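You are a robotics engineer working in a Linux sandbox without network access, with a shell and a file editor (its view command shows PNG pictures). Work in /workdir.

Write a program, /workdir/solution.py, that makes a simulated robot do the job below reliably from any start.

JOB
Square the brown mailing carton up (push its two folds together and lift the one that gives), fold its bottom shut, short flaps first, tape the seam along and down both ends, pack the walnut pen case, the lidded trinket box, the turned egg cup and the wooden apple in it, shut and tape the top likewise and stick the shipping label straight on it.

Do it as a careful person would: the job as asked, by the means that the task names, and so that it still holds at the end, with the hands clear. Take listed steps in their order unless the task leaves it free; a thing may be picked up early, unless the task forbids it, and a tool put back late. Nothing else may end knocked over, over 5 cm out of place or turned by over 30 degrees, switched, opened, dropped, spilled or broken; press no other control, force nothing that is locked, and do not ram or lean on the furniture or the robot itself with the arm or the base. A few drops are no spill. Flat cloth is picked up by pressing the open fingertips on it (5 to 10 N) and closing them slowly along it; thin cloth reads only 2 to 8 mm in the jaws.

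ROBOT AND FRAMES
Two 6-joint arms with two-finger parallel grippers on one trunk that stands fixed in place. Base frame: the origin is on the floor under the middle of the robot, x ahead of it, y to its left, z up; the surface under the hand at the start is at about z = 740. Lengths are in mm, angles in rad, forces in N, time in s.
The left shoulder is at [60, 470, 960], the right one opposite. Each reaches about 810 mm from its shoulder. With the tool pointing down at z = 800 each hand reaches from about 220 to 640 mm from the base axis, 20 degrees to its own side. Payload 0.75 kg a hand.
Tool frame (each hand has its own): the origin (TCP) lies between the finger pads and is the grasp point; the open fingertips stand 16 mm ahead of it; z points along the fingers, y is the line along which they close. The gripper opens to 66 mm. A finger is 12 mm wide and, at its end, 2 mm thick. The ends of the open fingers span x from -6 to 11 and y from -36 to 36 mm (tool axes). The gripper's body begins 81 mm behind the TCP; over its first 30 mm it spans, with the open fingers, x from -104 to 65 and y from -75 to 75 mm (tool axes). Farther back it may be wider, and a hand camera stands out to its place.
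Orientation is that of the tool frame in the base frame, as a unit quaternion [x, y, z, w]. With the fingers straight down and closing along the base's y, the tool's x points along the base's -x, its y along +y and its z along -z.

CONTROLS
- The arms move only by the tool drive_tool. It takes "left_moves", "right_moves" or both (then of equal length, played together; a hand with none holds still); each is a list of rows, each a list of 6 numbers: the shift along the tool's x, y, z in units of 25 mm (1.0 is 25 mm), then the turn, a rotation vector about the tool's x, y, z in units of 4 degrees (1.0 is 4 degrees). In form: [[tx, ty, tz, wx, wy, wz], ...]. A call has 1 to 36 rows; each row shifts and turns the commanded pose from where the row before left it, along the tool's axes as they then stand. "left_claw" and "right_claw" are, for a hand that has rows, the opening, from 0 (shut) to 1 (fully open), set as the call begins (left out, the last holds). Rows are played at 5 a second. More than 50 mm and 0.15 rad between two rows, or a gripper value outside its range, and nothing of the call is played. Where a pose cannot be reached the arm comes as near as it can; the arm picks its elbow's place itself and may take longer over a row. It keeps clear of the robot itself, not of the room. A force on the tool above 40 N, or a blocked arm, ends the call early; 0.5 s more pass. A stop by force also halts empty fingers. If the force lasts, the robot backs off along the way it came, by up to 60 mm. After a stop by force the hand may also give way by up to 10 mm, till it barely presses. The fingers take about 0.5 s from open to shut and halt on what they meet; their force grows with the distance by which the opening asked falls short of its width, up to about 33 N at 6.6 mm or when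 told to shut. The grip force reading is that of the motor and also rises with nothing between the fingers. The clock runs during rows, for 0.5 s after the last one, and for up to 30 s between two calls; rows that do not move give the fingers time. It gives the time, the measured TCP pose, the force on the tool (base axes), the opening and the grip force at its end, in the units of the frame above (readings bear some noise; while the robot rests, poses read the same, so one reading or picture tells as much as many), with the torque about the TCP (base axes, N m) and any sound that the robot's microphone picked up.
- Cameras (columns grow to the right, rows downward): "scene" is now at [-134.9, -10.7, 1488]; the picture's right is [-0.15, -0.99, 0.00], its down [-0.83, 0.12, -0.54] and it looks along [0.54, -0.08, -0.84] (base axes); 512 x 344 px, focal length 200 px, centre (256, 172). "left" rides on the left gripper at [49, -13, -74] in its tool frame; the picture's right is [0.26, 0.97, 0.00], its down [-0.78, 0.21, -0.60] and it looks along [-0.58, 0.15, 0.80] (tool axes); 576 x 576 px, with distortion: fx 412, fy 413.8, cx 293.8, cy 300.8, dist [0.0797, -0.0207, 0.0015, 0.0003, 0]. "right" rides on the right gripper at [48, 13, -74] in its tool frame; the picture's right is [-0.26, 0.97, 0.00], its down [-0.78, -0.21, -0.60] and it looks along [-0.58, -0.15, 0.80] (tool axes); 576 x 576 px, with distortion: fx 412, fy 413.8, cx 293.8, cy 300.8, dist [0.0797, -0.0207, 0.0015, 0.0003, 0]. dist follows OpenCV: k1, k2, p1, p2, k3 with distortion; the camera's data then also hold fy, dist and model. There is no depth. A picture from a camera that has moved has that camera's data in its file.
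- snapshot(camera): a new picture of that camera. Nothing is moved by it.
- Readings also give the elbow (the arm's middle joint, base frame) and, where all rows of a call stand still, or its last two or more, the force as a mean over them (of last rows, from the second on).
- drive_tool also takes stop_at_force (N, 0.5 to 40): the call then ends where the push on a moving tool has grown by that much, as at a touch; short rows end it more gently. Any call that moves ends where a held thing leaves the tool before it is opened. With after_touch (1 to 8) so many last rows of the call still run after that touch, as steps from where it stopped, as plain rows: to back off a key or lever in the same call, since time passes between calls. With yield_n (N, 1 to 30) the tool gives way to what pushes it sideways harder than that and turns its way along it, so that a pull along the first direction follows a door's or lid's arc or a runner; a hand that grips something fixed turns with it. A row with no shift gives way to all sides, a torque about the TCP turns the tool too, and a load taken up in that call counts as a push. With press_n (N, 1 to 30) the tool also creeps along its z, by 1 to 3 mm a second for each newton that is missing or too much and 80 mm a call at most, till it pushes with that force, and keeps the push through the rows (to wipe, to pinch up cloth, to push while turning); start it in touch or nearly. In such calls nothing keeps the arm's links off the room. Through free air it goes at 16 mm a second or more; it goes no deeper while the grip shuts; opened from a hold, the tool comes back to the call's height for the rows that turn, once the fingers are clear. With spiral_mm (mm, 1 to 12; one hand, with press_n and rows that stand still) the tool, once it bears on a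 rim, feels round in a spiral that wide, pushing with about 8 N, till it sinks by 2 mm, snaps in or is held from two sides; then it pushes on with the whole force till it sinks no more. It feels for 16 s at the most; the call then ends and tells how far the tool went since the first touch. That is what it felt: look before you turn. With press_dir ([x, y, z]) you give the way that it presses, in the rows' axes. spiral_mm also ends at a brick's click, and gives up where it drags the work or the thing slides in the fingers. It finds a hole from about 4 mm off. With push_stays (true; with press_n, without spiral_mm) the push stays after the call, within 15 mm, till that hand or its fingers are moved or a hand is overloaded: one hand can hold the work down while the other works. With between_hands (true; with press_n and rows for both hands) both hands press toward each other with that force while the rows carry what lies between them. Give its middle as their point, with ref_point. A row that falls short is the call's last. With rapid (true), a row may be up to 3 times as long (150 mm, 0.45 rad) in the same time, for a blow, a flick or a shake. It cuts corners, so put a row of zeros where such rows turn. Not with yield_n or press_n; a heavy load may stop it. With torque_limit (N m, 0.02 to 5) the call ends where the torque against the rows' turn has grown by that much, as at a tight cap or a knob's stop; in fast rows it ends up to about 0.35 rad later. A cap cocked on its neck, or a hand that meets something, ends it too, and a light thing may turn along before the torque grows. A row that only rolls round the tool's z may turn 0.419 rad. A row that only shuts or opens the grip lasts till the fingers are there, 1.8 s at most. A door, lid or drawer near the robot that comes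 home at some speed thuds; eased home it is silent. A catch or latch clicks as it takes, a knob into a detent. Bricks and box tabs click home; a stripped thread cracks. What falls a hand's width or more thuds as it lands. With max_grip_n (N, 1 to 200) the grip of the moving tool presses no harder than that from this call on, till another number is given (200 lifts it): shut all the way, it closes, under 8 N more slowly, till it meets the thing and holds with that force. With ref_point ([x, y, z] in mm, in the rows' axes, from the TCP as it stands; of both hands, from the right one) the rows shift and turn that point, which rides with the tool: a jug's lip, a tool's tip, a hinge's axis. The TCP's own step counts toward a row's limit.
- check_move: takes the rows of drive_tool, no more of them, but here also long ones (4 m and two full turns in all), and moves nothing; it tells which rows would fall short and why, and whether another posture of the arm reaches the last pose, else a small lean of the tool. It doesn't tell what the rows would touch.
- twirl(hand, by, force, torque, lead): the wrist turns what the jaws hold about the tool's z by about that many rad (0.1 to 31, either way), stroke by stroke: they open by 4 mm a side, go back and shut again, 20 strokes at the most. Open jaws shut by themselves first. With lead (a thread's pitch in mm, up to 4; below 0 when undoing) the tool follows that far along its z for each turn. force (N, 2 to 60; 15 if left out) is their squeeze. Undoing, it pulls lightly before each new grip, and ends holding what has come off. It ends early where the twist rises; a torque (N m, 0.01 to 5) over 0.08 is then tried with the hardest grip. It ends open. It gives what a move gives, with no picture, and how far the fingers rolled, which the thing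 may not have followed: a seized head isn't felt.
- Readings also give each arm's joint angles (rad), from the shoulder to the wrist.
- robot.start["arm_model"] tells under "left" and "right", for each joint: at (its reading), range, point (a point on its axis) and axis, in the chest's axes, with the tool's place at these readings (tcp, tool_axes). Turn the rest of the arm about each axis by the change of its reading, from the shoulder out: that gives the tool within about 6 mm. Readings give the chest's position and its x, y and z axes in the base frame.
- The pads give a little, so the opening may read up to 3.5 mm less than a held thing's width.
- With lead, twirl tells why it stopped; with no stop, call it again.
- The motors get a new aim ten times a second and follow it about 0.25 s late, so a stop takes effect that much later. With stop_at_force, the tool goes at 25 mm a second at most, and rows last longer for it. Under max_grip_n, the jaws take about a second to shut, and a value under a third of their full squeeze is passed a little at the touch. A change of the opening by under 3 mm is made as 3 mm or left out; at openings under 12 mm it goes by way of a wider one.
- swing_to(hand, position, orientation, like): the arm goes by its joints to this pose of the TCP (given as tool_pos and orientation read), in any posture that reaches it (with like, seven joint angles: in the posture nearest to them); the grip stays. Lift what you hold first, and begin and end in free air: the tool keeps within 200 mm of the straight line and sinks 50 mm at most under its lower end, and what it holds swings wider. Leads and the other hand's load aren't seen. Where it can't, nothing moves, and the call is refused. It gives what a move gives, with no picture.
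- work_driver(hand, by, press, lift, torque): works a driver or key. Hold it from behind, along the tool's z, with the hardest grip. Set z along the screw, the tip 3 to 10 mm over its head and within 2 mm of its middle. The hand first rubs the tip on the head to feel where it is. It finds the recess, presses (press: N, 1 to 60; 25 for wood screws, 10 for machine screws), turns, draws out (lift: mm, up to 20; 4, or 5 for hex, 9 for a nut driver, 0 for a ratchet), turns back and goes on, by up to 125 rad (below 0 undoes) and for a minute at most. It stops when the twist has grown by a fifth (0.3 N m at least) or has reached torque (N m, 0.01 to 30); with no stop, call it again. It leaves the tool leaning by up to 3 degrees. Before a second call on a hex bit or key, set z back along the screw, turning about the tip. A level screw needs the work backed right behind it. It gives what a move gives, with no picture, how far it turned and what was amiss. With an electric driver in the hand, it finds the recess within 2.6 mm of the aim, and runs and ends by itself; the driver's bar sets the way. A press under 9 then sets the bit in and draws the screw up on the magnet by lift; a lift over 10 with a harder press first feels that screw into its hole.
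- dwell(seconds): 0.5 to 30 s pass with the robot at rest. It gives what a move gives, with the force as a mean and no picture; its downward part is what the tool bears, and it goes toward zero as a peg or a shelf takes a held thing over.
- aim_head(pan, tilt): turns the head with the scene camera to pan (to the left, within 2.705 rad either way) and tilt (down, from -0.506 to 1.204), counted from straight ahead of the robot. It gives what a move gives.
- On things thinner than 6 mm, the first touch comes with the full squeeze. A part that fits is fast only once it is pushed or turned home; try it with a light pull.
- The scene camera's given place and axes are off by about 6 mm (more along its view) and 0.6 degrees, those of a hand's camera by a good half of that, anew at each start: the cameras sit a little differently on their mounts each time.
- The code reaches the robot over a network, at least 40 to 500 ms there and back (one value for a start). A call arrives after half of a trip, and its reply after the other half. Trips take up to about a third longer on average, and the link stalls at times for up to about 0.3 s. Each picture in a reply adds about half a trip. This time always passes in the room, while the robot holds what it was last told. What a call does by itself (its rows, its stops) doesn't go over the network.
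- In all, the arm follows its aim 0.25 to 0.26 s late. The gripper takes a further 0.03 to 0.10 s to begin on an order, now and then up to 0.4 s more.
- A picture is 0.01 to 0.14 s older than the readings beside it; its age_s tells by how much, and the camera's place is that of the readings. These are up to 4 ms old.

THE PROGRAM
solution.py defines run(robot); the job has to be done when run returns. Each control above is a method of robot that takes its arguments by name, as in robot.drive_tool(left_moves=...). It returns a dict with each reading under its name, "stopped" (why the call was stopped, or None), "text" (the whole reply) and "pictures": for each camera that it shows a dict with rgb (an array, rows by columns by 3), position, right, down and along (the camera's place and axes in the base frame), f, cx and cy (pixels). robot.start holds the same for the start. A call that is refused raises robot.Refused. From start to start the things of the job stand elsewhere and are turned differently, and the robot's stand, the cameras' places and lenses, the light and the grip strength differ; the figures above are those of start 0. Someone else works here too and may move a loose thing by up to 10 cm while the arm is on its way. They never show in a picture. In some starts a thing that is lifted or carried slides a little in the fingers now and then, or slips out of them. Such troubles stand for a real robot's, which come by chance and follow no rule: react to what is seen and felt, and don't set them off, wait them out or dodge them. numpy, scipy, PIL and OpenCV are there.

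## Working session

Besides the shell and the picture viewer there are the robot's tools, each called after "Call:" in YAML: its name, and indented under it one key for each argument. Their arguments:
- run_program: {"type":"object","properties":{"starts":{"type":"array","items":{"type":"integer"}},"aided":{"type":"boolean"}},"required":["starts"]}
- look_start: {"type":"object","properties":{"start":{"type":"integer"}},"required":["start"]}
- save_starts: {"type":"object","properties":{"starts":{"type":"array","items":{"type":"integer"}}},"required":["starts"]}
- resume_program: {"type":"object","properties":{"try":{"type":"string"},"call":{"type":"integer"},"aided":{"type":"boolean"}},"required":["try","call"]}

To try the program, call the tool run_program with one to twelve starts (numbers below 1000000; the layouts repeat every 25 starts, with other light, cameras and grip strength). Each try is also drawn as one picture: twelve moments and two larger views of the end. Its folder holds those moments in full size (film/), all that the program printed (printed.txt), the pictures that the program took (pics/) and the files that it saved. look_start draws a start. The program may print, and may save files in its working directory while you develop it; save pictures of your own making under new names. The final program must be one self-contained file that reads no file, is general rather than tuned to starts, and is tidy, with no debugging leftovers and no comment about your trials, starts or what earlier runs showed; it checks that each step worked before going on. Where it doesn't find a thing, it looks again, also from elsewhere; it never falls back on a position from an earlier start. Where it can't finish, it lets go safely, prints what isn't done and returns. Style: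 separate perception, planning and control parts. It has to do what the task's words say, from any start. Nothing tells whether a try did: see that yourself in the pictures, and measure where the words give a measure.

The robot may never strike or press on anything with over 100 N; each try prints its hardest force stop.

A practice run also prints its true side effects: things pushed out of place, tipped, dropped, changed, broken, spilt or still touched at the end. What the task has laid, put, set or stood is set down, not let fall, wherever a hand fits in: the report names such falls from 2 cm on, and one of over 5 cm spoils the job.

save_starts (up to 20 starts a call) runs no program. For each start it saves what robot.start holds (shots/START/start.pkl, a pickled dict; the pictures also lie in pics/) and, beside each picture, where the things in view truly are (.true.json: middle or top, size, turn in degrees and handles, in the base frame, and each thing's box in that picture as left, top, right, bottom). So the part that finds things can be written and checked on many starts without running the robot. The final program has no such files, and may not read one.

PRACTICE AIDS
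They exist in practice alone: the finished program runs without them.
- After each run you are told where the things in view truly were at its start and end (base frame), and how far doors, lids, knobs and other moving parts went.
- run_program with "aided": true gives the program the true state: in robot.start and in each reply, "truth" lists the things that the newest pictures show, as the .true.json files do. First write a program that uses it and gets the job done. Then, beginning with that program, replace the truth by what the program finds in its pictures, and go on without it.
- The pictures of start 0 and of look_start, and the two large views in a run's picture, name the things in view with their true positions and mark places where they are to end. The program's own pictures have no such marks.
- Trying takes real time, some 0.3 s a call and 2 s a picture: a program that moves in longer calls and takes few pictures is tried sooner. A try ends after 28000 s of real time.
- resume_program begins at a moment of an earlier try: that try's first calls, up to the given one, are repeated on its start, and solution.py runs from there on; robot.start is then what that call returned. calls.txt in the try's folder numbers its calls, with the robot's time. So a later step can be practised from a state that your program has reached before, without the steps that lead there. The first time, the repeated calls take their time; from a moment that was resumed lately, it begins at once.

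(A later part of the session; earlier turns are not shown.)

```bash
cd /workdir && cat src/46_planner.py src/44_poses.py
```

```text
# ======================================================================================
# Planning: the hands' ways for each part of the job
# ======================================================================================


class Planner:
    """Chooses ways for the two arms among the given blocks. Raises Failed where there is none."""

    def __init__(self, left, right, blocks):
        self.left, self.right, self.blocks = left, right, list(blocks)

    def way(self, what, arms, options, gap, parts=(), carried=(), enough=25.0):
        """The best of options (cost, poses, detail) for one of the arms, clear of parts too."""
        room, options = Room(self.blocks + list(parts)), list(options)
        ways = [best_way(arm, options, gap, room, carried, enough) for arm in arms]
        if not any(ways):
            raise Failed(f"there is no room or reach to {what}")
        return max(filter(None, ways), key=lambda way: min(way.room, enough) - way.cost)

    def viewing(self, arms, target, distance, directions, parts):
        """A pose from which a hand's camera sees target, in one of the directions from it."""
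        ways = []
        for arm in arms:
            options = [(k, [looking(arm, target + distance * unit(direction), target, up, 22 * DEG)], None)
                       for k, direction in enumerate(directions) for up in (Z, X, -X, Y, -Y)
                       if abs(unit(direction) @ up) < 0.95]
            ways.append(best_way(arm, options, FULL_GAP, Room(self.blocks + parts), enough=40))
        if not any(ways):
            raise Failed("there is no place to look from")
        return max(filter(None, ways), key=lambda way: min(way.room, 40) - way.cost)

    # ---- the carton

    def sliding(self, start, goal):
        """The open fingertips on the flat carton, from start to goal: on its middle, or to turn it, on its end."""
        x, across = (215, X) if start.apart(goal)[1] > DEG else (SHORT / 2, Y)
        spots = [tip_at(np.array([x, 0, 11]), axes(-Z, sign * across)) for sign in SIGNS]
        options = [(0, [(start @ spot).backed(60), start @ spot, goal @ spot], None) for spot in spots]
        return self.way("slide the carton", [self.right, self.left], options, FULL_GAP)

    def squaring(self, place, lean=2):
        """The ways of the hand that stops the left fold and of the one that lifts the right, from lean
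        on. They cost the more, the longer the lever is on which the soft first joint has to push."""
        stop = [stop_pose(place, lean, 18, 70), stop_pose(place, lean), stop_pose(place, 90), stop_pose(place, 90).backed(170)]
        first = fold_pose(place, lean).shifted(8 * place.R[:, 0])
        lift = ([first.shifted(70 * Z), first] + [fold_pose(place, each) for each in (25, 50, 78) if each > lean]
                + [fold_pose(place, 78, 5), fold_pose(place, 90, 35)] + [overfold_pose(place, each) for each in (90, 115, 145)])
        ways = []
        for what, arm, poses, gap in (("stop the left fold", self.left, stop, 0),
                                      ("lift the right fold", self.right, lift, FULL_GAP)):
            lever = abs((poses[1].p - arm.shoulder) @ place.R[:, 1])
            ways.append(self.way(what, [arm], [(0.4 * max(lever - 375, 0), poses, None)], gap))
        return ways

    def standing_up(self, carton):
        """A pinch of the lying carton's upper wall that stands it at the place of work."""
        goal = carton.placed(work_place(carton)).resting()
        path, options = carry_path(carton, goal, [45, 45, 45, 42, 38, 32, 26, 20, 16]), []
        for sign in SIGNS:
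            grip = carton.placed(Pose()).hinge(2) @ Pose([0, 0, -3], axes(-Z, sign * X))
            poses = (drawn_back(carton.pose @ grip, ((105, 36), (50, 27), (25, 16)), -carton.pose.R[:, 0])
                     + [pose @ grip for pose in path]
                     + drawn_back(goal.pose @ grip, ((50, 10), (105, 25)), goal.pose.R[:, 0]))
            options.append((0, poses, goal))
        return self.way("stand the carton up", [self.right], options, 56)

    def tipping(self, carton):
        """The two hands' ways that clasp the carton's ends and lay it on its side. Their detail is
        the outward direction of the wall at each pose."""
        path, ways = carry_path(carton, carton.placed(TIPPED).resting(), [22] * 9), []
        for arm, end in ((self.left, -1), (self.right, 1)):
            options = []
            for roll, first, last in itertools.product(range(0, 360, 30), *[(0, -14, 14)] * 2):
                tilts = np.interp(np.arange(len(path)), [1, len(path) - 2], [first, last]) * DEG
                toward = rx(roll * DEG) @ Y
                poses = [pose @ tip_at(np.array([end * END, -24, 26]),
                                       axes(np.sin(tilt) * toward - end * np.cos(tilt) * X, toward),
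                                       x=3.8 + 4.6 * np.clip(tilt / 0.1, -1, 1))
                         for pose, tilt in zip(path, tilts)]
                options.append((0.1 * abs(first - last), [poses[0].backed(25)] + poses + [poses[-1].backed(25)],
                                [end * pose.R[:, 0] for pose in path]))
            ways.append(self.way("tip the carton over", [arm], options, 36))
        return ways

    def spreading(self, carton):
        """The ways that push both long flaps out from inside, opposite each other."""
        pairs = []
        for along in (55, 65, 45, 35):
            ways = []
            for arm, k, sign in ((self.left, 2, 1), (self.right, 0, -1)):
                poses = [flap_spread(carton, k, angle, sign * along)
                         for angle in np.linspace(carton.flaps[0, k] / DEG + 14, -120, 10)]
                ways.append(best_way(arm, [(0.4 * abs(along - 55), [poses[0].shifted(45 * Z)] + poses, None)], 0,
                                     Room(self.blocks + carton.blocks(without=[k]))))
            pairs += [ways] * all(ways)
        if not pairs:
            raise Failed("there is no room or reach to spread the flaps")
        return max(pairs, key=lambda ways: min(min(way.room, 20) - way.cost for way in ways))

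    def raising(self, carton):
        """The pinches that bring the spread long flaps upright again."""
        ways = []
        for arm, k in ((self.left, 2), (self.right, 0)):
            options = []
            for sign, side in itertools.product(SIGNS, (30, 15, 45)):
                poses = [flap_pinch(carton, k, angle, (50, FLAP - 24), side, sign)
                         for angle in np.linspace(carton.flaps[0, k] / DEG, 10, 9)]
                options.append((0.3 * abs(side - 30), [poses[0].backed(50)] + poses, None))
            ways.append(self.way("raise the flaps", [arm], options, 26, carton.blocks(without=[k])))
        return ways

    def folding_short(self, carton):
        """The strokes that fold both short flaps: the left with shut fingers, the right with one
        of its open ones, so that it ends as a wedge between the flaps. They are offset so as to
        push the tube square."""
        angles, parts = (-25, -10, 10, 30, 50, 70, 92), carton.blocks(without=[1, 3])
        shut, spread, offset = [], [], np.clip(1.2 * (90 - carton.lean / DEG), -6, 6)
        for sign, most in itertools.product(SIGNS, (80, 70, 60)):
            stages = zip(angles, (51, 51, 51, 51, 48, 45, 42), np.minimum((80, 80, 75, 58, 46, 42, 42), most))
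            shut.append((0.5 * (80 - most), flap_stroke(carton, 3, offset + 22, stages, sign * X), None))
            stages = zip(angles, (51, 51, 51, 51, 56, 61, 63), np.minimum((80, 80, 72, 55, 36, 16, 0), most))
            spread.append((0.5 * (80 - most), flap_stroke(carton, 1, offset - 22, stages, sign * X, sign * 34), None))
        parts = [part for part in parts if part.size[0] > SHORT + 10]
        return (self.way("fold the near short flap", [self.left], shut, 0, parts),
                self.way("fold the far short flap", [self.right], spread, FULL_GAP, parts))

    def pinching_long(self, carton):
        """The left hand's pinch on the end of its long flap, which folds that over the short ones."""
        options = []
        for side, sign in itertools.product((90, 80, 70, 60), SIGNS):
            spot = ry(side * DEG) @ [0, 0, -26] + [LONG / 2 - 2.5, 0, FLAP - 14 * (side / 90) ** 2]
            poses = [flap_pinch(carton, 2, angle, spot[::2], side, sign)
                     for angle in [*np.linspace(carton.flaps[0, 2] / DEG, 62, 9), 40]]
            options.append((0.15 * abs(90 - side), [poses[0].backed(45)] + poses + [poses[-1].backed(45)], None))
        return self.way("pinch the long flap", [self.left], options, 24)

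    def pushing_long(self, carton, along, gap):
        """The right hand's stroke that folds the other long flap, at that place along it."""
        angles = np.linspace(min(carton.flaps[0, 0] / DEG, 30) - 16, 92, 9)
        stages = list(zip(angles, np.linspace(56, 52, 9), np.clip(85 - angles, 6, 36 if along < 0 else 48)))
        return self.way("fold the long flap", [self.right],
                        [(0, flap_stroke(carton, 0, along, stages, sign * Y), None) for sign in SIGNS], gap)

    def holding_shut(self, carton):
        """The left hand's stroke that presses its long flap down with one finger, and ends with the other
        finger across the seam."""
        options = [(0.3 * (45 - most), [
            tips_on_flap(carton, 2, angle, (72, 53), carton.pose.R @ rx(-min(90 - angle, most) * DEG) @ ry(-15 * DEG) @ axes(-Z, -X), y=18)
            for angle in range(0, 91, 15)], None) for most in (45, 35, 25)]
        return self.way("hold the flaps down", [self.left], options, 34)

    def holding_aside(self, carton):
        """The left hand's way down on its long flap, out of the gun's path."""
        pose = tip_at(carton.pose([-60, 58, LID]), carton.pose.R @ rx(-35 * DEG) @ axes(-Z, -Y), x=-0.8)
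        return self.way("hold the carton", [self.left], [(0, [pose.shifted(25 * Z), pose], None)], 40)

    # ---- tape and label

    def taking_gun(self, pose, grip=GUN_GRIP):
        """The way that lifts the gun. Its detail is the gun's pose once the fingers have shut,
        which turns it a little where the wrist can't roll to suit it."""
        options = []
        for swerve, pull, twist in itertools.product((0, 30, 60, 90), (0, 30, 60), (0, 4, -4, 8, -8, 12, -12)):
            held = pose.turned(Z * twist * DEG, pose(grip.p))
            poses = [(held @ grip).backed(110)] + [each @ grip for each in gun_lift(held, pull, swerve)]
            options.append((0.1 * (pull + swerve) + abs(twist), poses, held))
        return self.way("take the tape gun", [self.right], options, 50, enough=15)

    def taping(self, carton, grip=GUN_GRIP):
        """The gun's way over the carton. Its detail is the handle's rise on the far wall and on the near
        one. The more squarely the handle points at a wall, the harder the fingers can press the roller on."""
        out, options = END + ROLLER_RADIUS, []
        for far, near in itertools.product((160, 148, 138), (20, 28, 36)):
            stages = [(out + 15, 6, 110), (out, 0, far), (out, 25, far), (out, 50, 120), (85, 64, 90), (85, 64, 70), (85, 64, 50),
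                      (-90, 64, 50), (-out, 45, near), (-out, -4, near), (-out, -4, 62), (-out - 50, 10, 62)]
            if roller_pose(carton, *stages[1])(ROLL)[2] > TABLE + ROLL_RADIUS:
                options.append((0.3 * near + 0.5 * (160 - far), [roller_pose(carton, *stage) @ grip for stage in stages], (far, near)))
        return self.way("tape the seam", [self.right], options, GUN.width, carried=GUN.blocks_at(grip.inverse()))

    def labelling(self, pose, carton):
        """The ways that take the label and bring it down, and that of the hand that presses it.
        Their detail is the label's pose on the carton."""
        plans = []
        for (arm, other), sign, side in itertools.product(((self.left, self.right), (self.right, self.left)),
                                                          SIGNS, sorted(range(-75, 76, 15), key=abs)):
            pinch = label_pinch(pose, side, sign)
            takes = [(0.2 * (70 - back), [pinch.backed(back), pinch, pinch.shifted(pose.R @ [-8, 0, 20]),
                                          pinch.shifted(100 * Z).backed(back - 20)], None) for back in (70, 40)]
            take = best_way(arm, takes, 30, Room(self.blocks + carton.blocks()), enough=15)
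            for heading, flap in itertools.product((0, np.pi), SIGNS) if take else ():
                goal = carton.pose @ Pose([0, 33 * flap, LID], rz(heading))
                descent = label_descent(goal, side, sign)
                lay = best_way(arm, [(0, [descent[0].shifted(25 * Z)] + descent + [descent[-1].backed(90)], goal)],
                               8, Room(self.blocks))
                presses = [(0, [goal @ tip_at(np.array([x, 0, z]), ry(15 * DEG) @ axes(-Z, turned * X))
                                for x, z in ((38, 30), (38, 0), (-40, 0))], goal) for turned in SIGNS]
                press = best_way(other, presses, 30, Room(self.blocks))
                if lay and press and ball_gap(lay.balls[-2], press.balls[1]) > 5:
                    ways = take, lay, press
                    merit = sum(min(way.room, 15) - way.cost - 4 * (way.start[4] < 0) for way in ways)
                    plans.append((merit - 0.15 * abs(side) + flap, ways))
        if not plans:
            raise Failed("there is no room or reach to move the label")
        return max(plans, key=lambda plan: plan[0])[1]

    # ---- the items

    def takes(self, thing, pose, room, tilts):
        """(the tool's pose on the item, way) for the ways to take it, cheapest first. A way's detail
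        is the item's pose."""
        for (cost, grip), arm in itertools.product(grips(thing, tilts), (self.right, self.left)):
            options = ((cost, [(each @ grip).backed(105), each @ grip, (each @ grip).shifted(45 * Z)], each)
                       for each in alike(pose, thing.symmetry) if arm.may_reach(pose.p))
            take = best_way(arm, options, min(thing.width + 18, FULL_GAP), room, enough=12)
            if take:
                yield grip, take

    def putting(self, arm, thing, grip, goals, parts, rise=20):
        """The way that sets an item, held by grip, at the best of goals (cost, pose), or None."""
        options = ((cost, [(each @ grip).shifted(35 * Z).backed(rise), (each @ grip).shifted(35 * Z),
                           each @ grip, (each @ grip).backed(rise + 45)], each)
                   for cost, goal in goals if arm.may_reach(goal.p) for each in alike(goal, thing.symmetry))
        return best_way(arm, options, thing.width + 8, Room(self.blocks + parts), enough=12)

    def moving(self, thing, pose, goals, parts, tilts, rise=20):
        """The ways that take an item at pose and set it at the best of goals (cost, pose), or None."""
        best, top = None, -np.inf
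        for grip, take in self.takes(thing, pose, Room(self.blocks + parts), tilts) if goals else ():
< truncated lines 229-251 >
...            hook = edge_at(np.array([52 * end, 20, 26]), rz(skew * DEG) @ rx(tilt * DEG) @ axes(-Z, sign * Y), 16, -sign)
                    behind = hook.shifted(8 * Y)
                    poses = [(each @ behind).shifted(55 * Z), each @ behind, *[on @ hook for on in track[1:]],
                             (track[-1] @ behind).shifted(55 * Z)]
                    options.append((0.5 * tilt + 0.1 * abs(skew) - 0.1 * gain, poses, track))
        return list(filter(None, [best_way(self.right, options, 0, room, enough=15)]))

    def packs_from(self, name, pose, rakes=1):
        """Whether an item at pose can be packed once the carton stands open, or at least be moved by the right hand."""
        thing, carton = THINGS[name], open_carton().folded(1.2 * SPREAD)
        parts = carton.blocks()
        return (any(take.arm is self.right and take.room > 8
                    for _, take in self.takes(thing, pose, Room(self.blocks + parts), ALL_GRIPS))
                or bool(self.moving(thing, pose, slot(carton, name), parts, UPRIGHT_GRIPS, 100))
                or any(way.room > 8 and self.packs_from(name, way.detail[-1], 0)
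                       for way in (self.raking(thing, pose, parts) if thing.symmetry and rakes else ())))


# ======================================================================================
# Planning: the use of the table
# ======================================================================================


def later_ways(planner):
    """The ways and the carton's blocks for all that is done to it once it stands."""
    open_down, open_up = Carton(WORK).resting(), open_carton()
    tipped = open_down.folded(90).placed(TIPPED).resting()
    ways = [*planner.tipping(open_down.folded(90)), planner.standing_up(tipped.over()),
            *planner.spreading(open_up), *planner.raising(open_up.folded(SPREAD)),
            *planner.folding_short(open_up), planner.pinching_long(open_up), planner.taping(open_up)]
    under_flaps = block([-END - 15, -SHORT - 15, 0], [END + 15, SHORT + 15, HEIGHT]).placed(PACKING)
    return ways, open_down.blocks() + tipped.blocks() + [under_flaps]


def early_ways(planner, places):
    """The same for sliding the flat carton through places, squaring it at the last and standing it up."""
    place = places[-1]
    slid = place @ Pose([-30, 0, 0])
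    ways = [*planner.squaring(place), planner.standing_up(lying_carton(slid, SQUARE))]
    cartons = [lying_carton(each, lean * DEG) for each, lean in ((place, 45), (place, 90), (slid, 115), (slid, 145))]
    for start, goal in zip(places, places[1:]):
        ways.append(planner.sliding(start, goal))
        cartons += [lying_carton(start.toward(goal, share), FLAT_LEAN) for share in (0.35, 0.7, 1)]
    return ways, [part for carton in cartons for part in carton.blocks()]


def slidings(start):
    """(cost, places) for the ways to shift and turn the flat carton, cheapest first."""
    plans, askew = [], [wrap(yaw * DEG - start.yaw) for yaw in (-87, -80)]
    for by in {0.0} | {np.clip(by, -most * DEG, most * DEG) for by in askew for most in (10, 20, 40) if abs(by) > 6 * DEG}:
        turning = (6 + 0.1 * abs(by) / DEG) * bool(by)
        plans.append((turning, [start] + [swung(start, by)] * bool(by)))
        for x, y in itertools.product(range(366, 427, 12), range(-215, -105, 15)):
            place = on_table(x, y, start.yaw + by)
            cost = turning + 6 + 0.03 * (start.apart(place)[0] + np.hypot(x - 400, y + 165))
            plans += [(cost, [start, *between, place]) for between in ([[swung(start, by)], [swung(place, -by)]] if by else [[]])]
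    return sorted(plans, key=lambda plan: plan[0])


def swept_room(ways, blocks):
    """The room that ways and blocks take up as low down as things stand."""
    balls = np.concatenate([each for way in ways for each in way.balls])
    return Room(blocks, balls[balls[:, 2] - balls[:, 3] < TABLE + 90])


def intrudes(room, name, pose, margin=12.0):
    return room.clearance(dots(pose(THINGS[name].skin))) < margin


def plan_workplace(left, right, fixtures, table, things, start):
    """Where the flat carton, now at start, is best squared up: the places that it is to be slid to,
    the room that is needed for the job then, and the things that stand in it."""
    bare = Planner(left, right, fixtures + blocks_of(things, ITEMS))
    stuck = ["label"] + [name for name in ITEMS
                         if not any(bare.takes(THINGS[name], things[name], Room(bare.blocks), ALL_GRIPS))]
    best, least = None, np.inf
    for fixed, extra in ((stuck + ["tape gun"], 0), (stuck, 30)):
        planner = Planner(left, right, fixtures + blocks_of({name: things[name] for name in fixed}))
        later = None
        for cost, places in slidings(start):
            if extra + cost >= least:
                break
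            try:
                ways, blocks = early_ways(planner, places)
                later = later or later_ways(planner)
            except Failed:
                continue
            if not any(intrudes(Room(blocks), name, things[name], 6) for name in fixed):
                room = swept_room(ways + later[0], blocks + later[1])
                loose = [name for name in things if name not in fixed and intrudes(room, name, things[name])]
                cost += (extra + 3 * len(loose) + 2 * max(0, 15 - min(way.room for way in ways[:2]))
                         + sum(way.cost for way in ways))
                rooms = [room, Room(planner.blocks + lying_carton(start, FLAT_LEAN).blocks())]
                if cost < least and ("tape gun" not in loose or free_spots("tape gun", things["tape gun"], table, rooms, 1)):
                    best, least = (places[1:], room, loose), cost
    if best is None:
        raise Failed("there is no place to square the carton up")
    return best


def free_spots(name, pose, table, rooms, count):
    """(cost, pose) for the best places on the table, clear of rooms, where a thing that is now at
    pose could stand. Cheap are those that the right arm, which packs, reaches with ease."""
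    thing, shoulder, spots = THINGS[name], Arm("right").shoulder, []
    for x, y in itertools.product(range(240, 660, 20), range(-800, 400, 15)):
        outward = np.array([x, y]) - shoulder[:2]
        cost = np.clip(0.08 * (np.linalg.norm(outward) - 520), 0, 12) + 0.006 * np.hypot(x - pose.p[0], y - pose.p[1])
        yaws = {"pen case": np.arctan2(*outward[::-1]) + np.array([0, 0.5, -0.5, SQUARE]),
                "tape gun": pose.yaw + np.array([0, 0.2, -0.2, -0.4] if outward[1] < 150 else [])}
        spots += [(cost + k, on_table(x, y, yaw)) for k, yaw in enumerate(yaws.get(name, [pose.yaw]))]
    rim = cv2.convexHull(np.float32(thing.skin[thing.skin[:, 2] < 1, :2]))[:, 0]
    free = ((cost, spot) for cost, spot in sorted(spots, key=lambda each: each[0])
            if all(cv2.pointPolygonTest(table, tuple(spot([*xy, 0])[:2]), True) > 8 for xy in 0.72 * rim)
            and not any(intrudes(room, name, spot, 18) for room in rooms))
    return list(itertools.islice(free, count))


# ======================================================================================
# Planning: where the tool stands against the things (angles in degrees)
# ======================================================================================

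WORK = Pose([366, -75, TABLE], rz(-48 * DEG))                    # where both hands reach the carton's bottom
PACKING = Pose([380, -85, TABLE], WORK.R)                        # and its top
TIPPED = Pose([390, -130, TABLE], rz(-68 * DEG) @ rx(-SQUARE))   # where it lies while it is turned over
PARKED = {"left": np.array([0.11, -0.22, 1.5, 0.62, 1.78, -1.48]),       # out of the way, watching the carton
          "right": np.array([-0.4, -0.26, 1.53, 0.57, 2.0, -1.85])}
SIGNS = (1, -1)
SPREAD = np.array([-68, 0, -68, 0])                              # the flaps while the carton is packed
UPRIGHT_GRIPS, ALL_GRIPS = (0, 8, 14, 20, 28), (0, 10, 20, 30, 40, 50)    # tilts of the tool

# The places in the carton, from its floor's middle. The gripper only fits in near the middle,
# so the last two items stand on the pen case.
SLOTS = {"pen case": (0, -9, 0), "trinket box": (0, 43, 0), "egg cup": (36, -9, 26), "apple": (-34, -9, 26)}


def open_carton():
    """The carton as it stands to be packed."""
    return Carton(WORK).folded(90).over().placed(PACKING).resting()


def work_place(carton):
    return PACKING if carton.flaps[1, 0] > 1 else WORK


def slot(carton, name):
    """An item's place in the carton, as a list of goals (cost, pose)."""
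    return [(0, carton.pose @ Pose(np.add(SLOTS[name], FLOOR * Z)))]


def tip_at(point, R, x=3.8, y=0.0, z=FINGERTIP):
    """The tool pose with orientation R whose spot (x, y, z) lies at point."""
    return Pose(point - R @ [x, y, z], R)


def edge_at(point, R, depth, sign=-1):
    """As tip_at, for the fingers' edge that faces sign * x, depth behind the tips."""
    return tip_at(point, R, 3.8 + sign * (4.6 + 0.36 * depth), z=FINGERTIP - depth)


def swung(place, by):
    """The flat carton's place once it has been turned by its right end."""
    return place.turned(by * Z, place(45 * X))


def stop_pose(place, lean, out=2, height=2):
    """The shut fingers on the table, as a stop for the left fold. They tilt away as the wall rises."""
    R = place.R @ ry(-np.interp(lean, [45, 76], [30, 44]) * DEG) @ axes(-Z, -Y)
    return tip_at(place([-LONG / 2 - 1 - out, -36, height]), R, y=-2)


def fold_pose(place, lean, tilt=None, rolled=0.0):
    """The open fingers' edges on the right fold, the tool tilted over the carton by tilt. Rolled (up
    to 1), only the near finger bears on it, and more steeply from above."""
    tilt = np.interp(lean, [10, 60, 78], [-10, -25, -30]) if tilt is None else tilt
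    fold = [LONG / 2 + 1 + SHORT * np.cos(lean * DEG), 10 * rolled - 44, 4.3 + SHORT * np.sin(lean * DEG)]
    depth = np.interp(lean, [2, 60], [7, 12]) + 10 * rolled
    R = place.R @ ry(-tilt * DEG) @ axes(-Z, X) @ rz(48 * rolled * DEG)
    return tip_at(place(fold), R, -0.8 - 0.38 * depth, 34 + 10 * rolled, FINGERTIP - depth)


def overfold_pose(place, lean):
    """The same beyond square, so steeply that the carton folds rather than slides."""
    return fold_pose(place, lean, np.interp(lean, [115, 142], [48, 40]), 1)


def tips_on_flap(carton, k, angle, spot, R, face=-1, y=0.0):
    """The fingertips on a flap's outer (face -1) or inner face, at spot (along, from the crease)."""
    flap = carton.flap(k, 0, angle * DEG)
    normal = face * flap.R[:, 1]
    room = CARD / 2 + 4.6 * abs(normal @ R[:, 0]) + (0 if y else 2 * abs(normal @ R[:, 1]))
    return tip_at(flap([spot[0], 0, spot[1]]) + room * normal, R, y=y)


def flap_stroke(carton, k, along, stages, toward, y=0.0):
    """Poses that fold a flap in by its outer face, from stages (angle, distance from the crease,
    lean of the tool). toward is the way of the tool's x in the crease's frame."""
    return [tips_on_flap(carton, k, angle, (along, distance),
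                         carton.hinge(k).R @ rx(lean * DEG) @ axes(-Z, toward), y=y)
            for angle, distance, lean in stages]


def flap_spread(carton, k, angle, along):
    """The shut fingers that push a flap out: their edge on its free edge, later their tips on its face."""
    R = carton.hinge(k).R @ rx(np.interp(-angle, [0, 49, 75, 120], [20, 42, 42, 24]) * DEG) @ axes(-Z, Y)
    if angle < -62:
        return tips_on_flap(carton, k, angle, (along, 50), R, 1)
    return edge_at(carton.flap(k, 0, angle * DEG)([along, CARD / 2, FLAP]), R, 21)


def flap_pinch(carton, k, angle, spot, side, sign):
    """The tips on both faces of a flap, coming from its free edge (side 0) or its +x end (90)."""
    z = ry(side * DEG) @ -Z
    return carton.flap(k, 0, angle * DEG) @ tip_at([spot[0], 0, spot[1]], axes(z, sign * np.cross(Y, z)))


def carry_path(carton, goal, lifts):
    """The carton's poses on its way to goal, its lowest corner lifts above the table meanwhile."""
    corners = carton.placed(Pose()).boxes().reshape(-1, 3)
    between = [carton.pose.toward(goal.pose, share) for share in np.linspace(0, 1, len(lifts))]
    return ([carton.pose] + [pose.shifted(Z * (TABLE + lift - pose(corners)[:, 2].min()))
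                             for pose, lift in zip(between, lifts)] + [goal.pose])


def drawn_back(pose, stages, axis):
    """The pose drawn back and leant about its fingertips, for each of stages (distance, lean)."""
    return [pose.backed(back).turned(axis * lean * DEG, pose.backed(back)(FINGERTIP * Z)) for back, lean in stages]


GUN_GRIP = tip_at(np.array([-40, -17, 13]), axes(-Z, X))     # the tool in the gun's frame


def gun_lift(pose, pull, swerve):
    """The lying gun's poses as it is lifted. So that it doesn't twist in the fingers, it is first
    rolled up on edge on its nose, which meanwhile slides nearer by pull and swerves to the right."""
    nose, stages = Pose([150, -62, 0]), ((0, 0, 0), (8, 6, 0), (13, 30, 0.5), (18, 58, 1))
    raised = [pose @ Pose(np.array([-pull, -swerve, 2]) * share) @ nose
              @ Pose(R=rz(-share * swerve / 190) @ ry(pitch * DEG) @ rx(roll * DEG)) @ nose.inverse()
              for pitch, roll, share in stages]
    return raised + [raised[-1].shifted(55 * Z)]


def roller_pose(carton, x, z, rise):
    """The gun's pose with its roller at (x, 0, z) of the carton, its handle rise above the carton's -x."""
    R = carton.pose.R @ ry(rise * DEG) @ axes(-Y, X)
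    return Pose(carton.pose([x, 0, z]) - R @ ROLLER, R)


def label_pinch(pose, side, sign):
    """The tips on the end of the label that hangs over its feeder, coming from that side of it."""
    R = ry(28 * DEG) @ rz(side * DEG) @ axes(X, sign * Y)
    return pose @ tip_at(np.array([-30 - abs(side) / 15, 0, FEEDER_TOP]), R)


def label_descent(pose, side, sign):
    """The tool's poses that bring the label's far end down first, then the rest, to pose."""
    length, R = 80 + abs(side) / 15, ry(25 * DEG) @ rz(side * DEG) @ axes(X, sign * Y)
    return [pose @ tip_at(np.array([50 - length * np.cos(a), 0, 2 + length * np.sin(a)]), R)
            for a in np.linspace(40, 3 + abs(side) / 6, 5) * DEG]


def alike(pose, symmetry):
    """The poses in which a thing stands just as in this one."""
    return [pose @ Pose(R=rz(a)) for a in np.arange(0, 2 * np.pi - 1e-6, symmetry or 15 * DEG)]


def grips(thing, tilts):
    """(cost, the tool's pose in the thing's frame) for the ways to hold an item, cheapest first."""
    options = [(0.12 * tilt + 0.12 * abs(along) + (sign < 0) * 0.1,
                tip_at(np.array([along, 0, thing.hold]), ry(sign * tilt * DEG) @ axes(-Z, X),
                       z=FINGERTIP - thing.depth))
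               for tilt in tilts for sign in SIGNS[:1 + (tilt > 0)]
               for along in ((0, 25, -25) if thing.symmetry else (0,))]
    return sorted(options, key=lambda option: option[0])
```

```bash
cd /workdir && cat src/62_handling.py; sed -n 222,256p src/46_planner.py; cat ex/dev.py; cat tools/go.sh
```

```text
# ======================================================================================
# The job: handling the loose things
# ======================================================================================


def grip_on(cell, hand, name, pose):
    """Shuts a hand on a thing that stands at pose, and checks by the fingers' gap that it has it."""
    cell.body.claw(0, hand)
    if not -7 < hand.gap - THINGS[name].width < 4:
        raise Failed(f"the fingers missed the {name}")
    hand.held = (name, hand.aim.inverse() @ pose)
    del cell.things[name]


def let_go(cell, hand, gap, pose):
    """Opens a hand, which leaves the thing that it held at pose."""
    name = hand.held[0]
    if hand.gap < THINGS[name].width - 12:
        raise Failed(f"the {name} has slipped out")
    cell.body.claw(gap, hand)
    hand.held = hand.load = None
    cell.things[name] = pose


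def item_ways(cell, name, goals, tilts, rise=20, without=()):
    carton = cell.carton
    if carton.flaps[0, 0] < -45 * DEG:    # spread flaps give way
        carton = carton.folded(1.2 * SPREAD)
    return cell.planner([name, *without]).moving(THINGS[name], cell.things[name], goals,
                                                 cell.carton_blocks(carton), tilts, rise)


def move_item(cell, name, goals, tilts, rise=20):
    """Sets an item at the best of goals(), which gives (cost, pose) pairs, and returns its pose
    there. None if no hand can do that."""
    body, ready = cell.body, cell.approach(name, lambda: item_ways(cell, name, goals(), tilts, rise))
    if not ready:
        return None
    hand, (take, put) = ready
    body.move({hand: take[1].backed(45)})
    body.settle(hand)
    body.move({hand: take[1]}, 50)
    body.settle(hand)
    grip_on(cell, hand, name, take.detail)
    body.move({hand: take[2]}, 80)
    put_down(cell, put)
    return put.detail


def put_down(cell, way):
    body, hand = cell.body, cell.begin(way)
    body.move({hand: way[1]}, 80)
    body.settle(hand)
    body.move({hand: way[2].shifted(0.5 * Z)}, 30)
    let_go(cell, hand, way.gap, way.detail)
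    body.move({hand: way[3]}, 80)


def rake(cell, name):
    """Swings an item that is too far to be gripped nearer."""
    body = cell.body
    ready = cell.approach(name, lambda: cell.planner([name]).raking(THINGS[name], cell.things[name], cell.carton_blocks()))
    if not ready:
        return
    hand, (way,) = ready
    body.move({hand: way[1]}, 50)
    body.settle(hand)
    body.trace({hand: way[2:-1]}, 14, (6, 8))
    cell.things[name] = way.detail[-1]
    body.move({hand: way[-1]}, 60, pushes={hand: 0 * Z})


def take_gun(cell):
    """Lifts the tape gun with the right hand, and returns the pose in which it lay."""
    body, hand = cell.body, cell.right
    _, (way,) = cell.approach("tape gun", lambda: [cell.planner(["tape gun"]).taking_gun(cell.things["tape gun"])])
    pose = cell.things["tape gun"]
    body.move({hand: way[1].backed(35)})
    body.settle(hand)
    body.move({hand: way[1]}, 40)
    body.settle(hand)
    grip_on(cell, hand, "tape gun", way.detail)
    hand.load = (5.0, hand.held[1]([25, 0, 29]))
    body.move({hand: way[2:]}, 60)
    return pose


def lay_gun(cell, pose):
    body, hand = cell.body, cell.right
    for look in (True, False):
        way = cell.planner().taking_gun(pose, hand.held[1].inverse())
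        cell.go(hand, hand.arm.joints(way[-1], way.start))
        body.settle(hand)
        if not (look and cell.has_slid(hand, 8)):
            break
    body.move({hand: way[-2:1:-1]}, 60)
    hand.load = (2.0, hand.load[1])
    body.move({hand: way[1]}, 40)
    hand.load = None
    body.press({hand: 0 * Z}, 2)
    let_go(cell, hand, way.gap, way.detail)
    body.move({hand: way[0]})


def release(cell, hand):
    """Frees a hand from whatever it was doing: it sets down what it holds, opens and draws back."""
    body = cell.body
    hand.point = np.zeros(3)
    if hand in cell.parked():
        return
    body.press({hand: 0 * Z}, 2)
    if hand.held and hand.gap < THINGS[hand.held[0]].width - 12:
        name, held = hand.held
        cell.things[name] = on_table(*(hand.pose @ held).p[:2], (hand.pose @ held).yaw)
        hand.held = hand.load = None
    if not hand.held:
        body.claw(max(hand.gap, 24) if hand.gap > 0.5 else 0, hand)
        away = (hand.aim.backed(back).shifted(up * Z) for back, up in ((60, 25), (60, 0), (0, 60), (25, 10)))
        pose = next((pose for pose in away if hand.arm.spare(hand.arm.joints(pose, hand.q)) > 0), hand.aim)
        body.move({hand: pose}, 60)
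    elif hand.held[0] == "tape gun":
        lay_gun(cell, cell.gun_home)
    else:
        name, held = hand.held
        spots = spots_for(cell, name, now=hand.aim @ held)
        way = cell.planner().putting(hand.arm, THINGS[name], held.inverse(), spots, cell.carton_blocks())
        if not way:
            raise Failed(f"there is no place to set the {name} down")
        put_down(cell, way)


def gun_room(cell):
    """The room that it takes to lift the gun where it lies."""
    way = cell.planner(["tape gun", *ITEMS]).taking_gun(cell.things["tape gun"])
    return swept_room([way], [part for pose in way[1:] for part in GUN.blocks_at(pose @ GUN_GRIP.inverse())])


def spots_for(cell, name, keep_free=None, count=400, now=None):
    """Free places for a thing that stands on the table, or else is at the pose now."""
    rooms = [Room(blocks_of(cell.things, [name]) + cell.carton_blocks() + cell.fixtures), keep_free,
             name in ITEMS and gun_room(cell)]
    return free_spots(name, now or cell.things[name], cell.table, list(filter(None, rooms)), count)


def good_spots(cell, name, keep_free):
    """The free places from which an item can be packed later on."""
    planner = cell.planner(ITEMS)
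    return [(cost, spot) for cost, spot in spots_for(cell, name, keep_free, 30) if planner.packs_from(name, spot, 0)]


def put_aside(cell, name, keep_free):
    """Moves a thing out of the room that is to be kept free. False if that can't be done now."""
    if name in ITEMS:
        return any(move_item(cell, name, lambda: spots(cell, name, keep_free), ALL_GRIPS) for spots in (good_spots, spots_for))
    for _, spot in spots_for(cell, name, keep_free):
        try:
            cell.planner([name]).taking_gun(spot)
        except Failed:
            continue
        take_gun(cell)
        lay_gun(cell, spot)
        return True
    return False


def clear(cell, keep_free, names):
    """Puts the named things aside, and with them the items that hem them in."""
    names = sorted(names, key=lambda name: -np.ptp(THINGS[name].skin[:, 0]))    # the big ones first
    hemming = [name for name in ITEMS if name in cell.things and name not in names
               and any(cell.things[name].apart(cell.things[other])[0] < 120 for other in names)]
    while names:
        moved = next((name for name in names + hemming if put_aside(cell, name, keep_free)), None)
        if moved is None:
            raise Failed(f"there is no way to put the {names[0]} aside")
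        (names if moved in names else hemming).remove(moved)


def fetch(cell, name, goals, tilts, rise=20):
    """As move_item, but if need be the item is first brought to a handier place, and other items
    are cleared out of its way."""
    thing, shoulder = THINGS[name], cell.right.arm.shoulder

    def handier():
        now = cell.things[name].p
        return [(cost, spot) for cost, spot in spots_for(cell, name) if np.linalg.norm(spot.p - now) > 30
                and np.linalg.norm(spot.p - shoulder) < max(np.linalg.norm(now - shoulder) - 25, 560)]

    for _ in range(6):
        cell.park()
        cell.track()
        cell.seek([each for each in ITEMS if each in cell.things])
        pose = move_item(cell, name, goals, tilts, rise)
        if pose:
            return pose
        if move_item(cell, name, handier, ALL_GRIPS):
            continue
        ways, passed = item_ways(cell, name, handier(), ALL_GRIPS, without=ITEMS), [cell.things[name]]
        if not ways and thing.symmetry:
            ways = cell.planner(ITEMS).raking(thing, cell.things[name], cell.carton_blocks())
            passed = ways and ways[0].detail
        if not ways:
            return None
        keep_free = swept_room(ways[:1], [part for each in passed for part in thing.blocks_at(each)])
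        others = [each for each in ITEMS if each in cell.things and each != name
                  and intrudes(keep_free, each, cell.things[each])]
        if others:
            clear(cell, keep_free, others)
        elif thing.symmetry:
            rake(cell, name)
    return None


def pack(cell, name):
    """Puts an item in its place in the carton."""
    if not fetch(cell, name, lambda: slot(cell.carton, name), UPRIGHT_GRIPS, 100):
        raise Failed(f"the {name} can't be brought to the carton")
    cell.packed[name] = cell.carton.pose.inverse() @ cell.things.pop(name)


                   for cost, goal in goals if arm.may_reach(goal.p) for each in alike(goal, thing.symmetry))
        return best_way(arm, options, thing.width + 8, Room(self.blocks + parts), enough=12)

    def moving(self, thing, pose, goals, parts, tilts, rise=20):
        """The ways that take an item at pose and set it at the best of goals (cost, pose), or None."""
        best, top = None, -np.inf
        for grip, take in self.takes(thing, pose, Room(self.blocks + parts), tilts) if goals else ():
            if 24 - take.cost - goals[0][0] <= top:
                break
            put = self.putting(take.arm, thing, grip, goals, parts, rise)
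            if put and put.start[4] * take.start[4] > 0:
                score = min(take.room, 12) + min(put.room, 12) - take.cost - put.cost
                if score > top:
                    best, top = (take, put), score
        return best

    def raking(self, thing, pose, parts):
        """A list with the way, if there is one, of shut fingers that hook behind one end of a long item
        and swing it nearer. Its detail holds the item's poses on the way."""

        def remote(pose):    # how far the wrist has to go to grip it
            return min(np.linalg.norm(pose(170 * end * X) - self.right.shoulder) for end in SIGNS)

        room, options = Room(self.blocks + parts), []
        for each, end, angle in itertools.product(alike(pose, np.pi), SIGNS, (55, 40, 25)):
            track = [each.turned(-end * a * DEG * Z, each(-60 * end * X)) for a in np.linspace(0, angle, 5)]
            gain = remote(each) - remote(track[-1])
            if gain > angle and room.clearance(dots(np.concatenate([on(thing.skin) for on in track[1:]]))) > 4:
                for tilt, skew, sign in itertools.product((15, 25, 35, 45, 52), (0, 25, -25), SIGNS):
                    hook = edge_at(np.array([52 * end, 20, 26]), rz(skew * DEG) @ rx(tilt * DEG) @ axes(-Z, sign * Y), 16, -sign)
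                    behind = hook.shifted(8 * Y)
                    poses = [(each @ behind).shifted(55 * Z), each @ behind, *[on @ hook for on in track[1:]],
                             (track[-1] @ behind).shifted(55 * Z)]
                    options.append((0.5 * tilt + 0.1 * abs(skew) - 0.1 * gain, poses, track))
        return list(filter(None, [best_way(self.right, options, 0, room, enough=15)]))


# ---------------------------------------------------------------- development harness
import pickle, os, sys, json, time, glob, traceback
np.set_printoptions(precision=1, suppress=True, linewidth=220)
DEV = dict(src=None, call=0, stop=None, last=None, quiet=False)
class _P(pickle.Pickler):
    def persistent_id(s, o):
        if isinstance(o, Tap): return 'TAP'
        return o.__name__ if isinstance(o, type) and globals().get(o.__name__) is o else None
class _U(pickle.Unpickler):
    def persistent_load(s, n): return globals()[n]
def dump(o, path):
    with open(path, 'wb') as f: _P(f).dump(o)
def undump(path): return _U(open(path, 'rb')).load()
def rundir(k):
    a, _, b = str(k).partition('_'); return glob.glob('/workdir/runs/%03d_start%s' % (int(a), b or '*'))[0]
def chain(k):
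    """[(folder, first own call, last call used)] from the oldest on"""
    out, upto = [], 10 ** 9
    while k is not None:
        d = rundir(k); m = json.load(open(d + '/parent.json')); out.insert(0, (d, m['call'], upto)); k, upto = m['src'], min(upto, m['call'])
    return out
def records(k):
    R = {}
    for d, a, b in chain(k):
        with open(d + '/rec.pkl', 'rb') as f:
            while True:
                try: r = pickle.load(f)
                except Exception: break
                if r[0] <= b: R[r[0]] = r[1:]
    return R
def packed(rep):
    rep = dict(rep)
    if rep.get('pictures'): rep['pictures'] = {k: dict(p, rgb=cv2.imencode('.png', np.asarray(p['rgb']), [cv2.IMWRITE_PNG_COMPRESSION, 1])[1]) for k, p in rep['pictures'].items()}
    return rep
def unpacked(rep):
    rep = dict(rep)
    if rep.get('pictures'): rep['pictures'] = {k: dict(p, rgb=cv2.imdecode(p['rgb'], 1)) for k, p in rep['pictures'].items()}
    return rep
class Ended(BaseException): pass
LOGF = None
def log(*a):
    global LOGF
    if DEV['quiet']: return
    LOGF = LOGF or open('log.txt', 'w')
    print(TAP.n, *a, file=LOGF, flush=True)
class Tap:
    def __init__(s, robot, rec):
        s.r, s.rec, s.n, s.T, s.t, s.W = robot, rec, 0, {}, 0, Pose(); s.Refused = robot.Refused
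        s.start = unpacked(rec[0][2]) if rec else robot.start; s.f = open('rec.pkl', 'wb'); s.note(s.start); s.warned = 0
        if not rec: pickle.dump((0, 'start', {}, packed(s.start)), s.f)
    def note(s, rep):
        s.t = rep.get('time', s.t)
        for t in rep.get('truth') or []: s.T[t['name'].replace('brown mailing carton', 'c').strip()] = dict(t, n=s.n)
    def __getattr__(s, k):
        if k.startswith('__'): raise AttributeError(k)
        def f(**a):
            if s.n < DEV['call']:
                s.n += 1; name, args, rep = s.rec[s.n]
                same = name == k and set(args) == set(a) and all(np.shape(a[x]) == np.shape(args[x]) and (isinstance(a[x], str) or np.allclose(a[x], args[x], atol=.02)) for x in a)
                if not same:
                    print('REPLAY DIVERGES at', s.n, name, k); raise Ended
                if isinstance(rep, str): raise s.Refused(rep)
                rep = unpacked(rep)
            else:
                if DEV['stop'] and s.n >= DEV['stop']: raise Ended
                try: rep = getattr(s.r, k)(**a)
                except s.Refused as e:
                    s.n += DEV.get('refused_counts', 1); log('REFUSED', k, e); pickle.dump((s.n, k, a, str(e)), s.f); raise
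                s.n += 1; pickle.dump((s.n, k, a, packed(rep)), s.f); s.f.flush()
            s.note(rep)
            if rep.get('stopped'): log('STOP', rep['stopped'])
            elif k != 'snapshot':
                for l in rep.get('text', '').split('\n'):
                    if l and 'joints allow' not in l and not l.startswith(('time', 'left_', 'right_', 'chest', 'head pan')): log('TEXT', l[:160])
            else: log('snap', a['camera'], angles())
            return rep
        return f
def angles():
    return ' '.join('%s=%.0f' % (''.join(w[0] for w in k.split()[1:]), t['now']) for k, t in sorted(TAP.T.items()) if 'now' in t and k[:2] == 'c ' and t['n'] == TAP.n)
def where():
    f, out = sys._getframe(2), []
    while f and len(out) < 2:
        if f.f_code.co_name not in ('follow', 'move', 'press', 'w', 'travel', 'go', 'alone', '<listcomp>', '<dictcomp>', '<genexpr>', '<lambda>'): out.append('%s:%d' % (f.f_code.co_name, f.f_lineno))
        f = f.f_back
    return '<'.join(out)
def wrap_(cls, name, after):
    old = getattr(cls, name) if cls else globals()[name]
    def w(*a, **k):
        t = time.process_time()
        try: r = old(*a, **k)
        except Failed as e:
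            after(e, time.process_time() - t, *a, **k); raise
        after(r, time.process_time() - t, *a, **k); return r
    setattr(cls, name, w) if cls else globals().__setitem__(name, w)
def _follow(r, t, b, paths, *a, **k):
    log('t%.0f' % TAP.t, where(), *['| %s %s lag %s F %s push %s gap %.1f' % (h.name[0], h.pose(h.point), h.lag, np.round(h.force).astype(int), h.push, h.gap) for h in paths])
TRUE = {'tape gun': 'red tape gun', 'label': 'shipping label', 'trinket box': 'lidded trinket box', 'apple': 'wooden apple', 'pen case': 'walnut pen case', 'egg cup': 'turned egg cup'}
def _sight(r, t, c, name, view, *a, **k):
    T = TAP.T.get(TRUE[name]); P = c.things.get(name); e = ''
    if T and P and r is True:
        Q = TAP.W @ Pose(T['centre'], rz((T['yaw'] + 90 * (name == 'label')) * DEG)); s = THINGS[name].symmetry
        e = 'err %s %.1f age %d' % ((P.p - Q.p)[:2], wrap(P.yaw - Q.yaw, s) / DEG if s else 0, TAP.n - T['n'])
    log('SIGHT', name, view.hand, r, P and P.p[:2], P and round(P.yaw / DEG), e, '%.1fs' % t)
def carton_error(c):
    mine = np.array([b.pose.p for b in c.blocks()[::3]]); e = []
    for k in ('c', 'c right wall', 'c back wall', 'c left wall'):
        T = TAP.T.get(k)
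        if T and T['n'] >= TAP.n - 3:
            d = mine - TAP.W(T['centre']); e.append(d[np.linalg.norm(d, axis=1).argmin()])
    T = TAP.T.get('c')
    return 'err %s spread %.1f yaw %.1f' % (np.mean(e, 0), np.abs(e - np.mean(e, 0)).max(), wrap(c.pose.yaw - TAP.W.yaw - T['yaw'] * DEG, np.pi) / DEG) if e and T else ''
def _track(r, t, c, *h, **k):
    if isinstance(r, Failed): return log('TRACK FAILED', where())
    log('TRACK', where(), r.pose.p, 'yaw %.1f lean %.1f' % (r.pose.yaw / DEG, r.lean / DEG), np.round(r.flaps[0] / DEG), carton_error(r), '%.1fs' % t)
def _cal(r, t, c):
    if isinstance(r, Failed): return
    T = TAP.T.get('c')
    if T: TAP.W = c.carton.place @ on_table(*T['centre'][:2], T['yaw'] * DEG).inverse()
    log('CAL', c.carton.place.p, c.carton.pose.yaw / DEG, 'W', TAP.W([400, -150, 740]) - [400, -150, 740], TAP.W.yaw / DEG, c.eyes.head_error.p, c.table.tolist(), '%.1fs' % t)
    for h in c.body.hands.values(): log('CAL', h.name, h.arm.errors[:6] / DEG, h.arm.errors[6:9])
wrap_(Body, 'follow', _follow); wrap_(Cell, 'sight', _sight); wrap_(Cell, 'track', _track); wrap_(Cell, 'calibrate', _cal)
wrap_(None, 'calibrate', lambda r, t, *a: log('CALMISS', np.round(r[1], 1).tolist()))
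wrap_(None, 'plan_workplace', lambda r, t, *a: log('WORKPLACE', r if isinstance(r, Failed) else ([(p.p[:2], round(p.yaw / DEG)) for p in r[0]], r[2]), '%.1fs' % t))
wrap_(Planner, 'way', lambda r, t, p, what, *a, **k: where().count('ways:') or not what or log('WAY', what, r if isinstance(r, Failed) else 'room %.0f cost %.0f %s' % (r.room, r.cost, r.arm.name)))
wrap_(Planner, 'moving', lambda r, t, *a, **k: log('MOVING', r and [(w.arm.name, round(w.room), w.detail.p[:2], round(np.arccos(-w[1].R[2, 2]) / DEG)) for w in r], '%.1fs' % t))
wrap_(None, 'fit_held', lambda r, t, v, l, tool, held, *a: log('HELD', r and (r.p - held.p, turn_vector(r.R @ held.R.T) / DEG), '%.1fs' % t))
_print = print
def print(*a, **k):
    _print(*a, **k)
    if 'file' not in k and 'TAP' in globals():
        log('PRINT', *a)
        if sys.exc_info()[0]: log('  at', ' > '.join('%s:%d' % (f.name, f.lineno) for f in traceback.extract_tb(sys.exc_info()[2]) if f.name != 'w'))
def run(robot):
    global TAP, JOB
    rec = records(DEV['src']) if DEV['src'] else None
    json.dump(dict(src=DEV['src'], call=DEV['call']), open('parent.json', 'w'))
    TAP = Tap(robot, rec); first = 0
    cks = sorted((int(f.split('_')[-1][:-4]), f) for d, a, b in (chain(DEV['src']) if rec else []) for f in glob.glob(d + '/ck_*.pkl') if a <= int(f.split('_')[-1][:-4]) <= min(b, DEV.get('frm', DEV['call'])))
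    if cks:
        TAP.n = cks[-1][0]; what, JOB, TAP.T, TAP.W, TAP.t = undump(cks[-1][1]); first = [w for w, _ in JOB.steps()].index(what)
        new = Job(TAP)
        for get in (lambda j: j, lambda j: j.cell, lambda j: j.cell.body, lambda j: j.cell.left, lambda j: j.cell.right, lambda j: j.cell.eyes):
            for k, v in vars(get(new)).items(): vars(get(JOB)).setdefault(k, v)
    else: JOB = Job(TAP)
    steps = JOB.steps()
    try:
        for i in range(first, len(steps)):
            what, step = steps[i]
            if TAP.n >= DEV['call']: dump((what, JOB, TAP.T, TAP.W, TAP.t), 'ck_%02d_%04d.pkl' % (i, TAP.n))
            log('STEP', i, what, 't%.0f' % TAP.t)
            if not JOB.do(what, step):
                print('Not done from', what, 'call', TAP.n); return
            if what == DEV['last']: break
    except Ended: pass
    print('ended at call', TAP.n)
_recover = Job.recover
def recover(job, *a):
    DEV['tries'] = DEV.get('tries', 0) - 1
    print('failed at call', TAP.n)
    if DEV['tries'] < 0: raise Ended
    return _recover(job, *a)
Job.recover = recover
#!/bin/sh
# tools/go.sh "python for DEV" : builds solution.py with the harness
cd /workdir; cat src/*.py ex/dev.py > solution.py; echo "DEV.update($1)" >> solution.py; [ -n "$2" ] && cat $2 >> solution.py; python3 -m py_compile solution.py
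```

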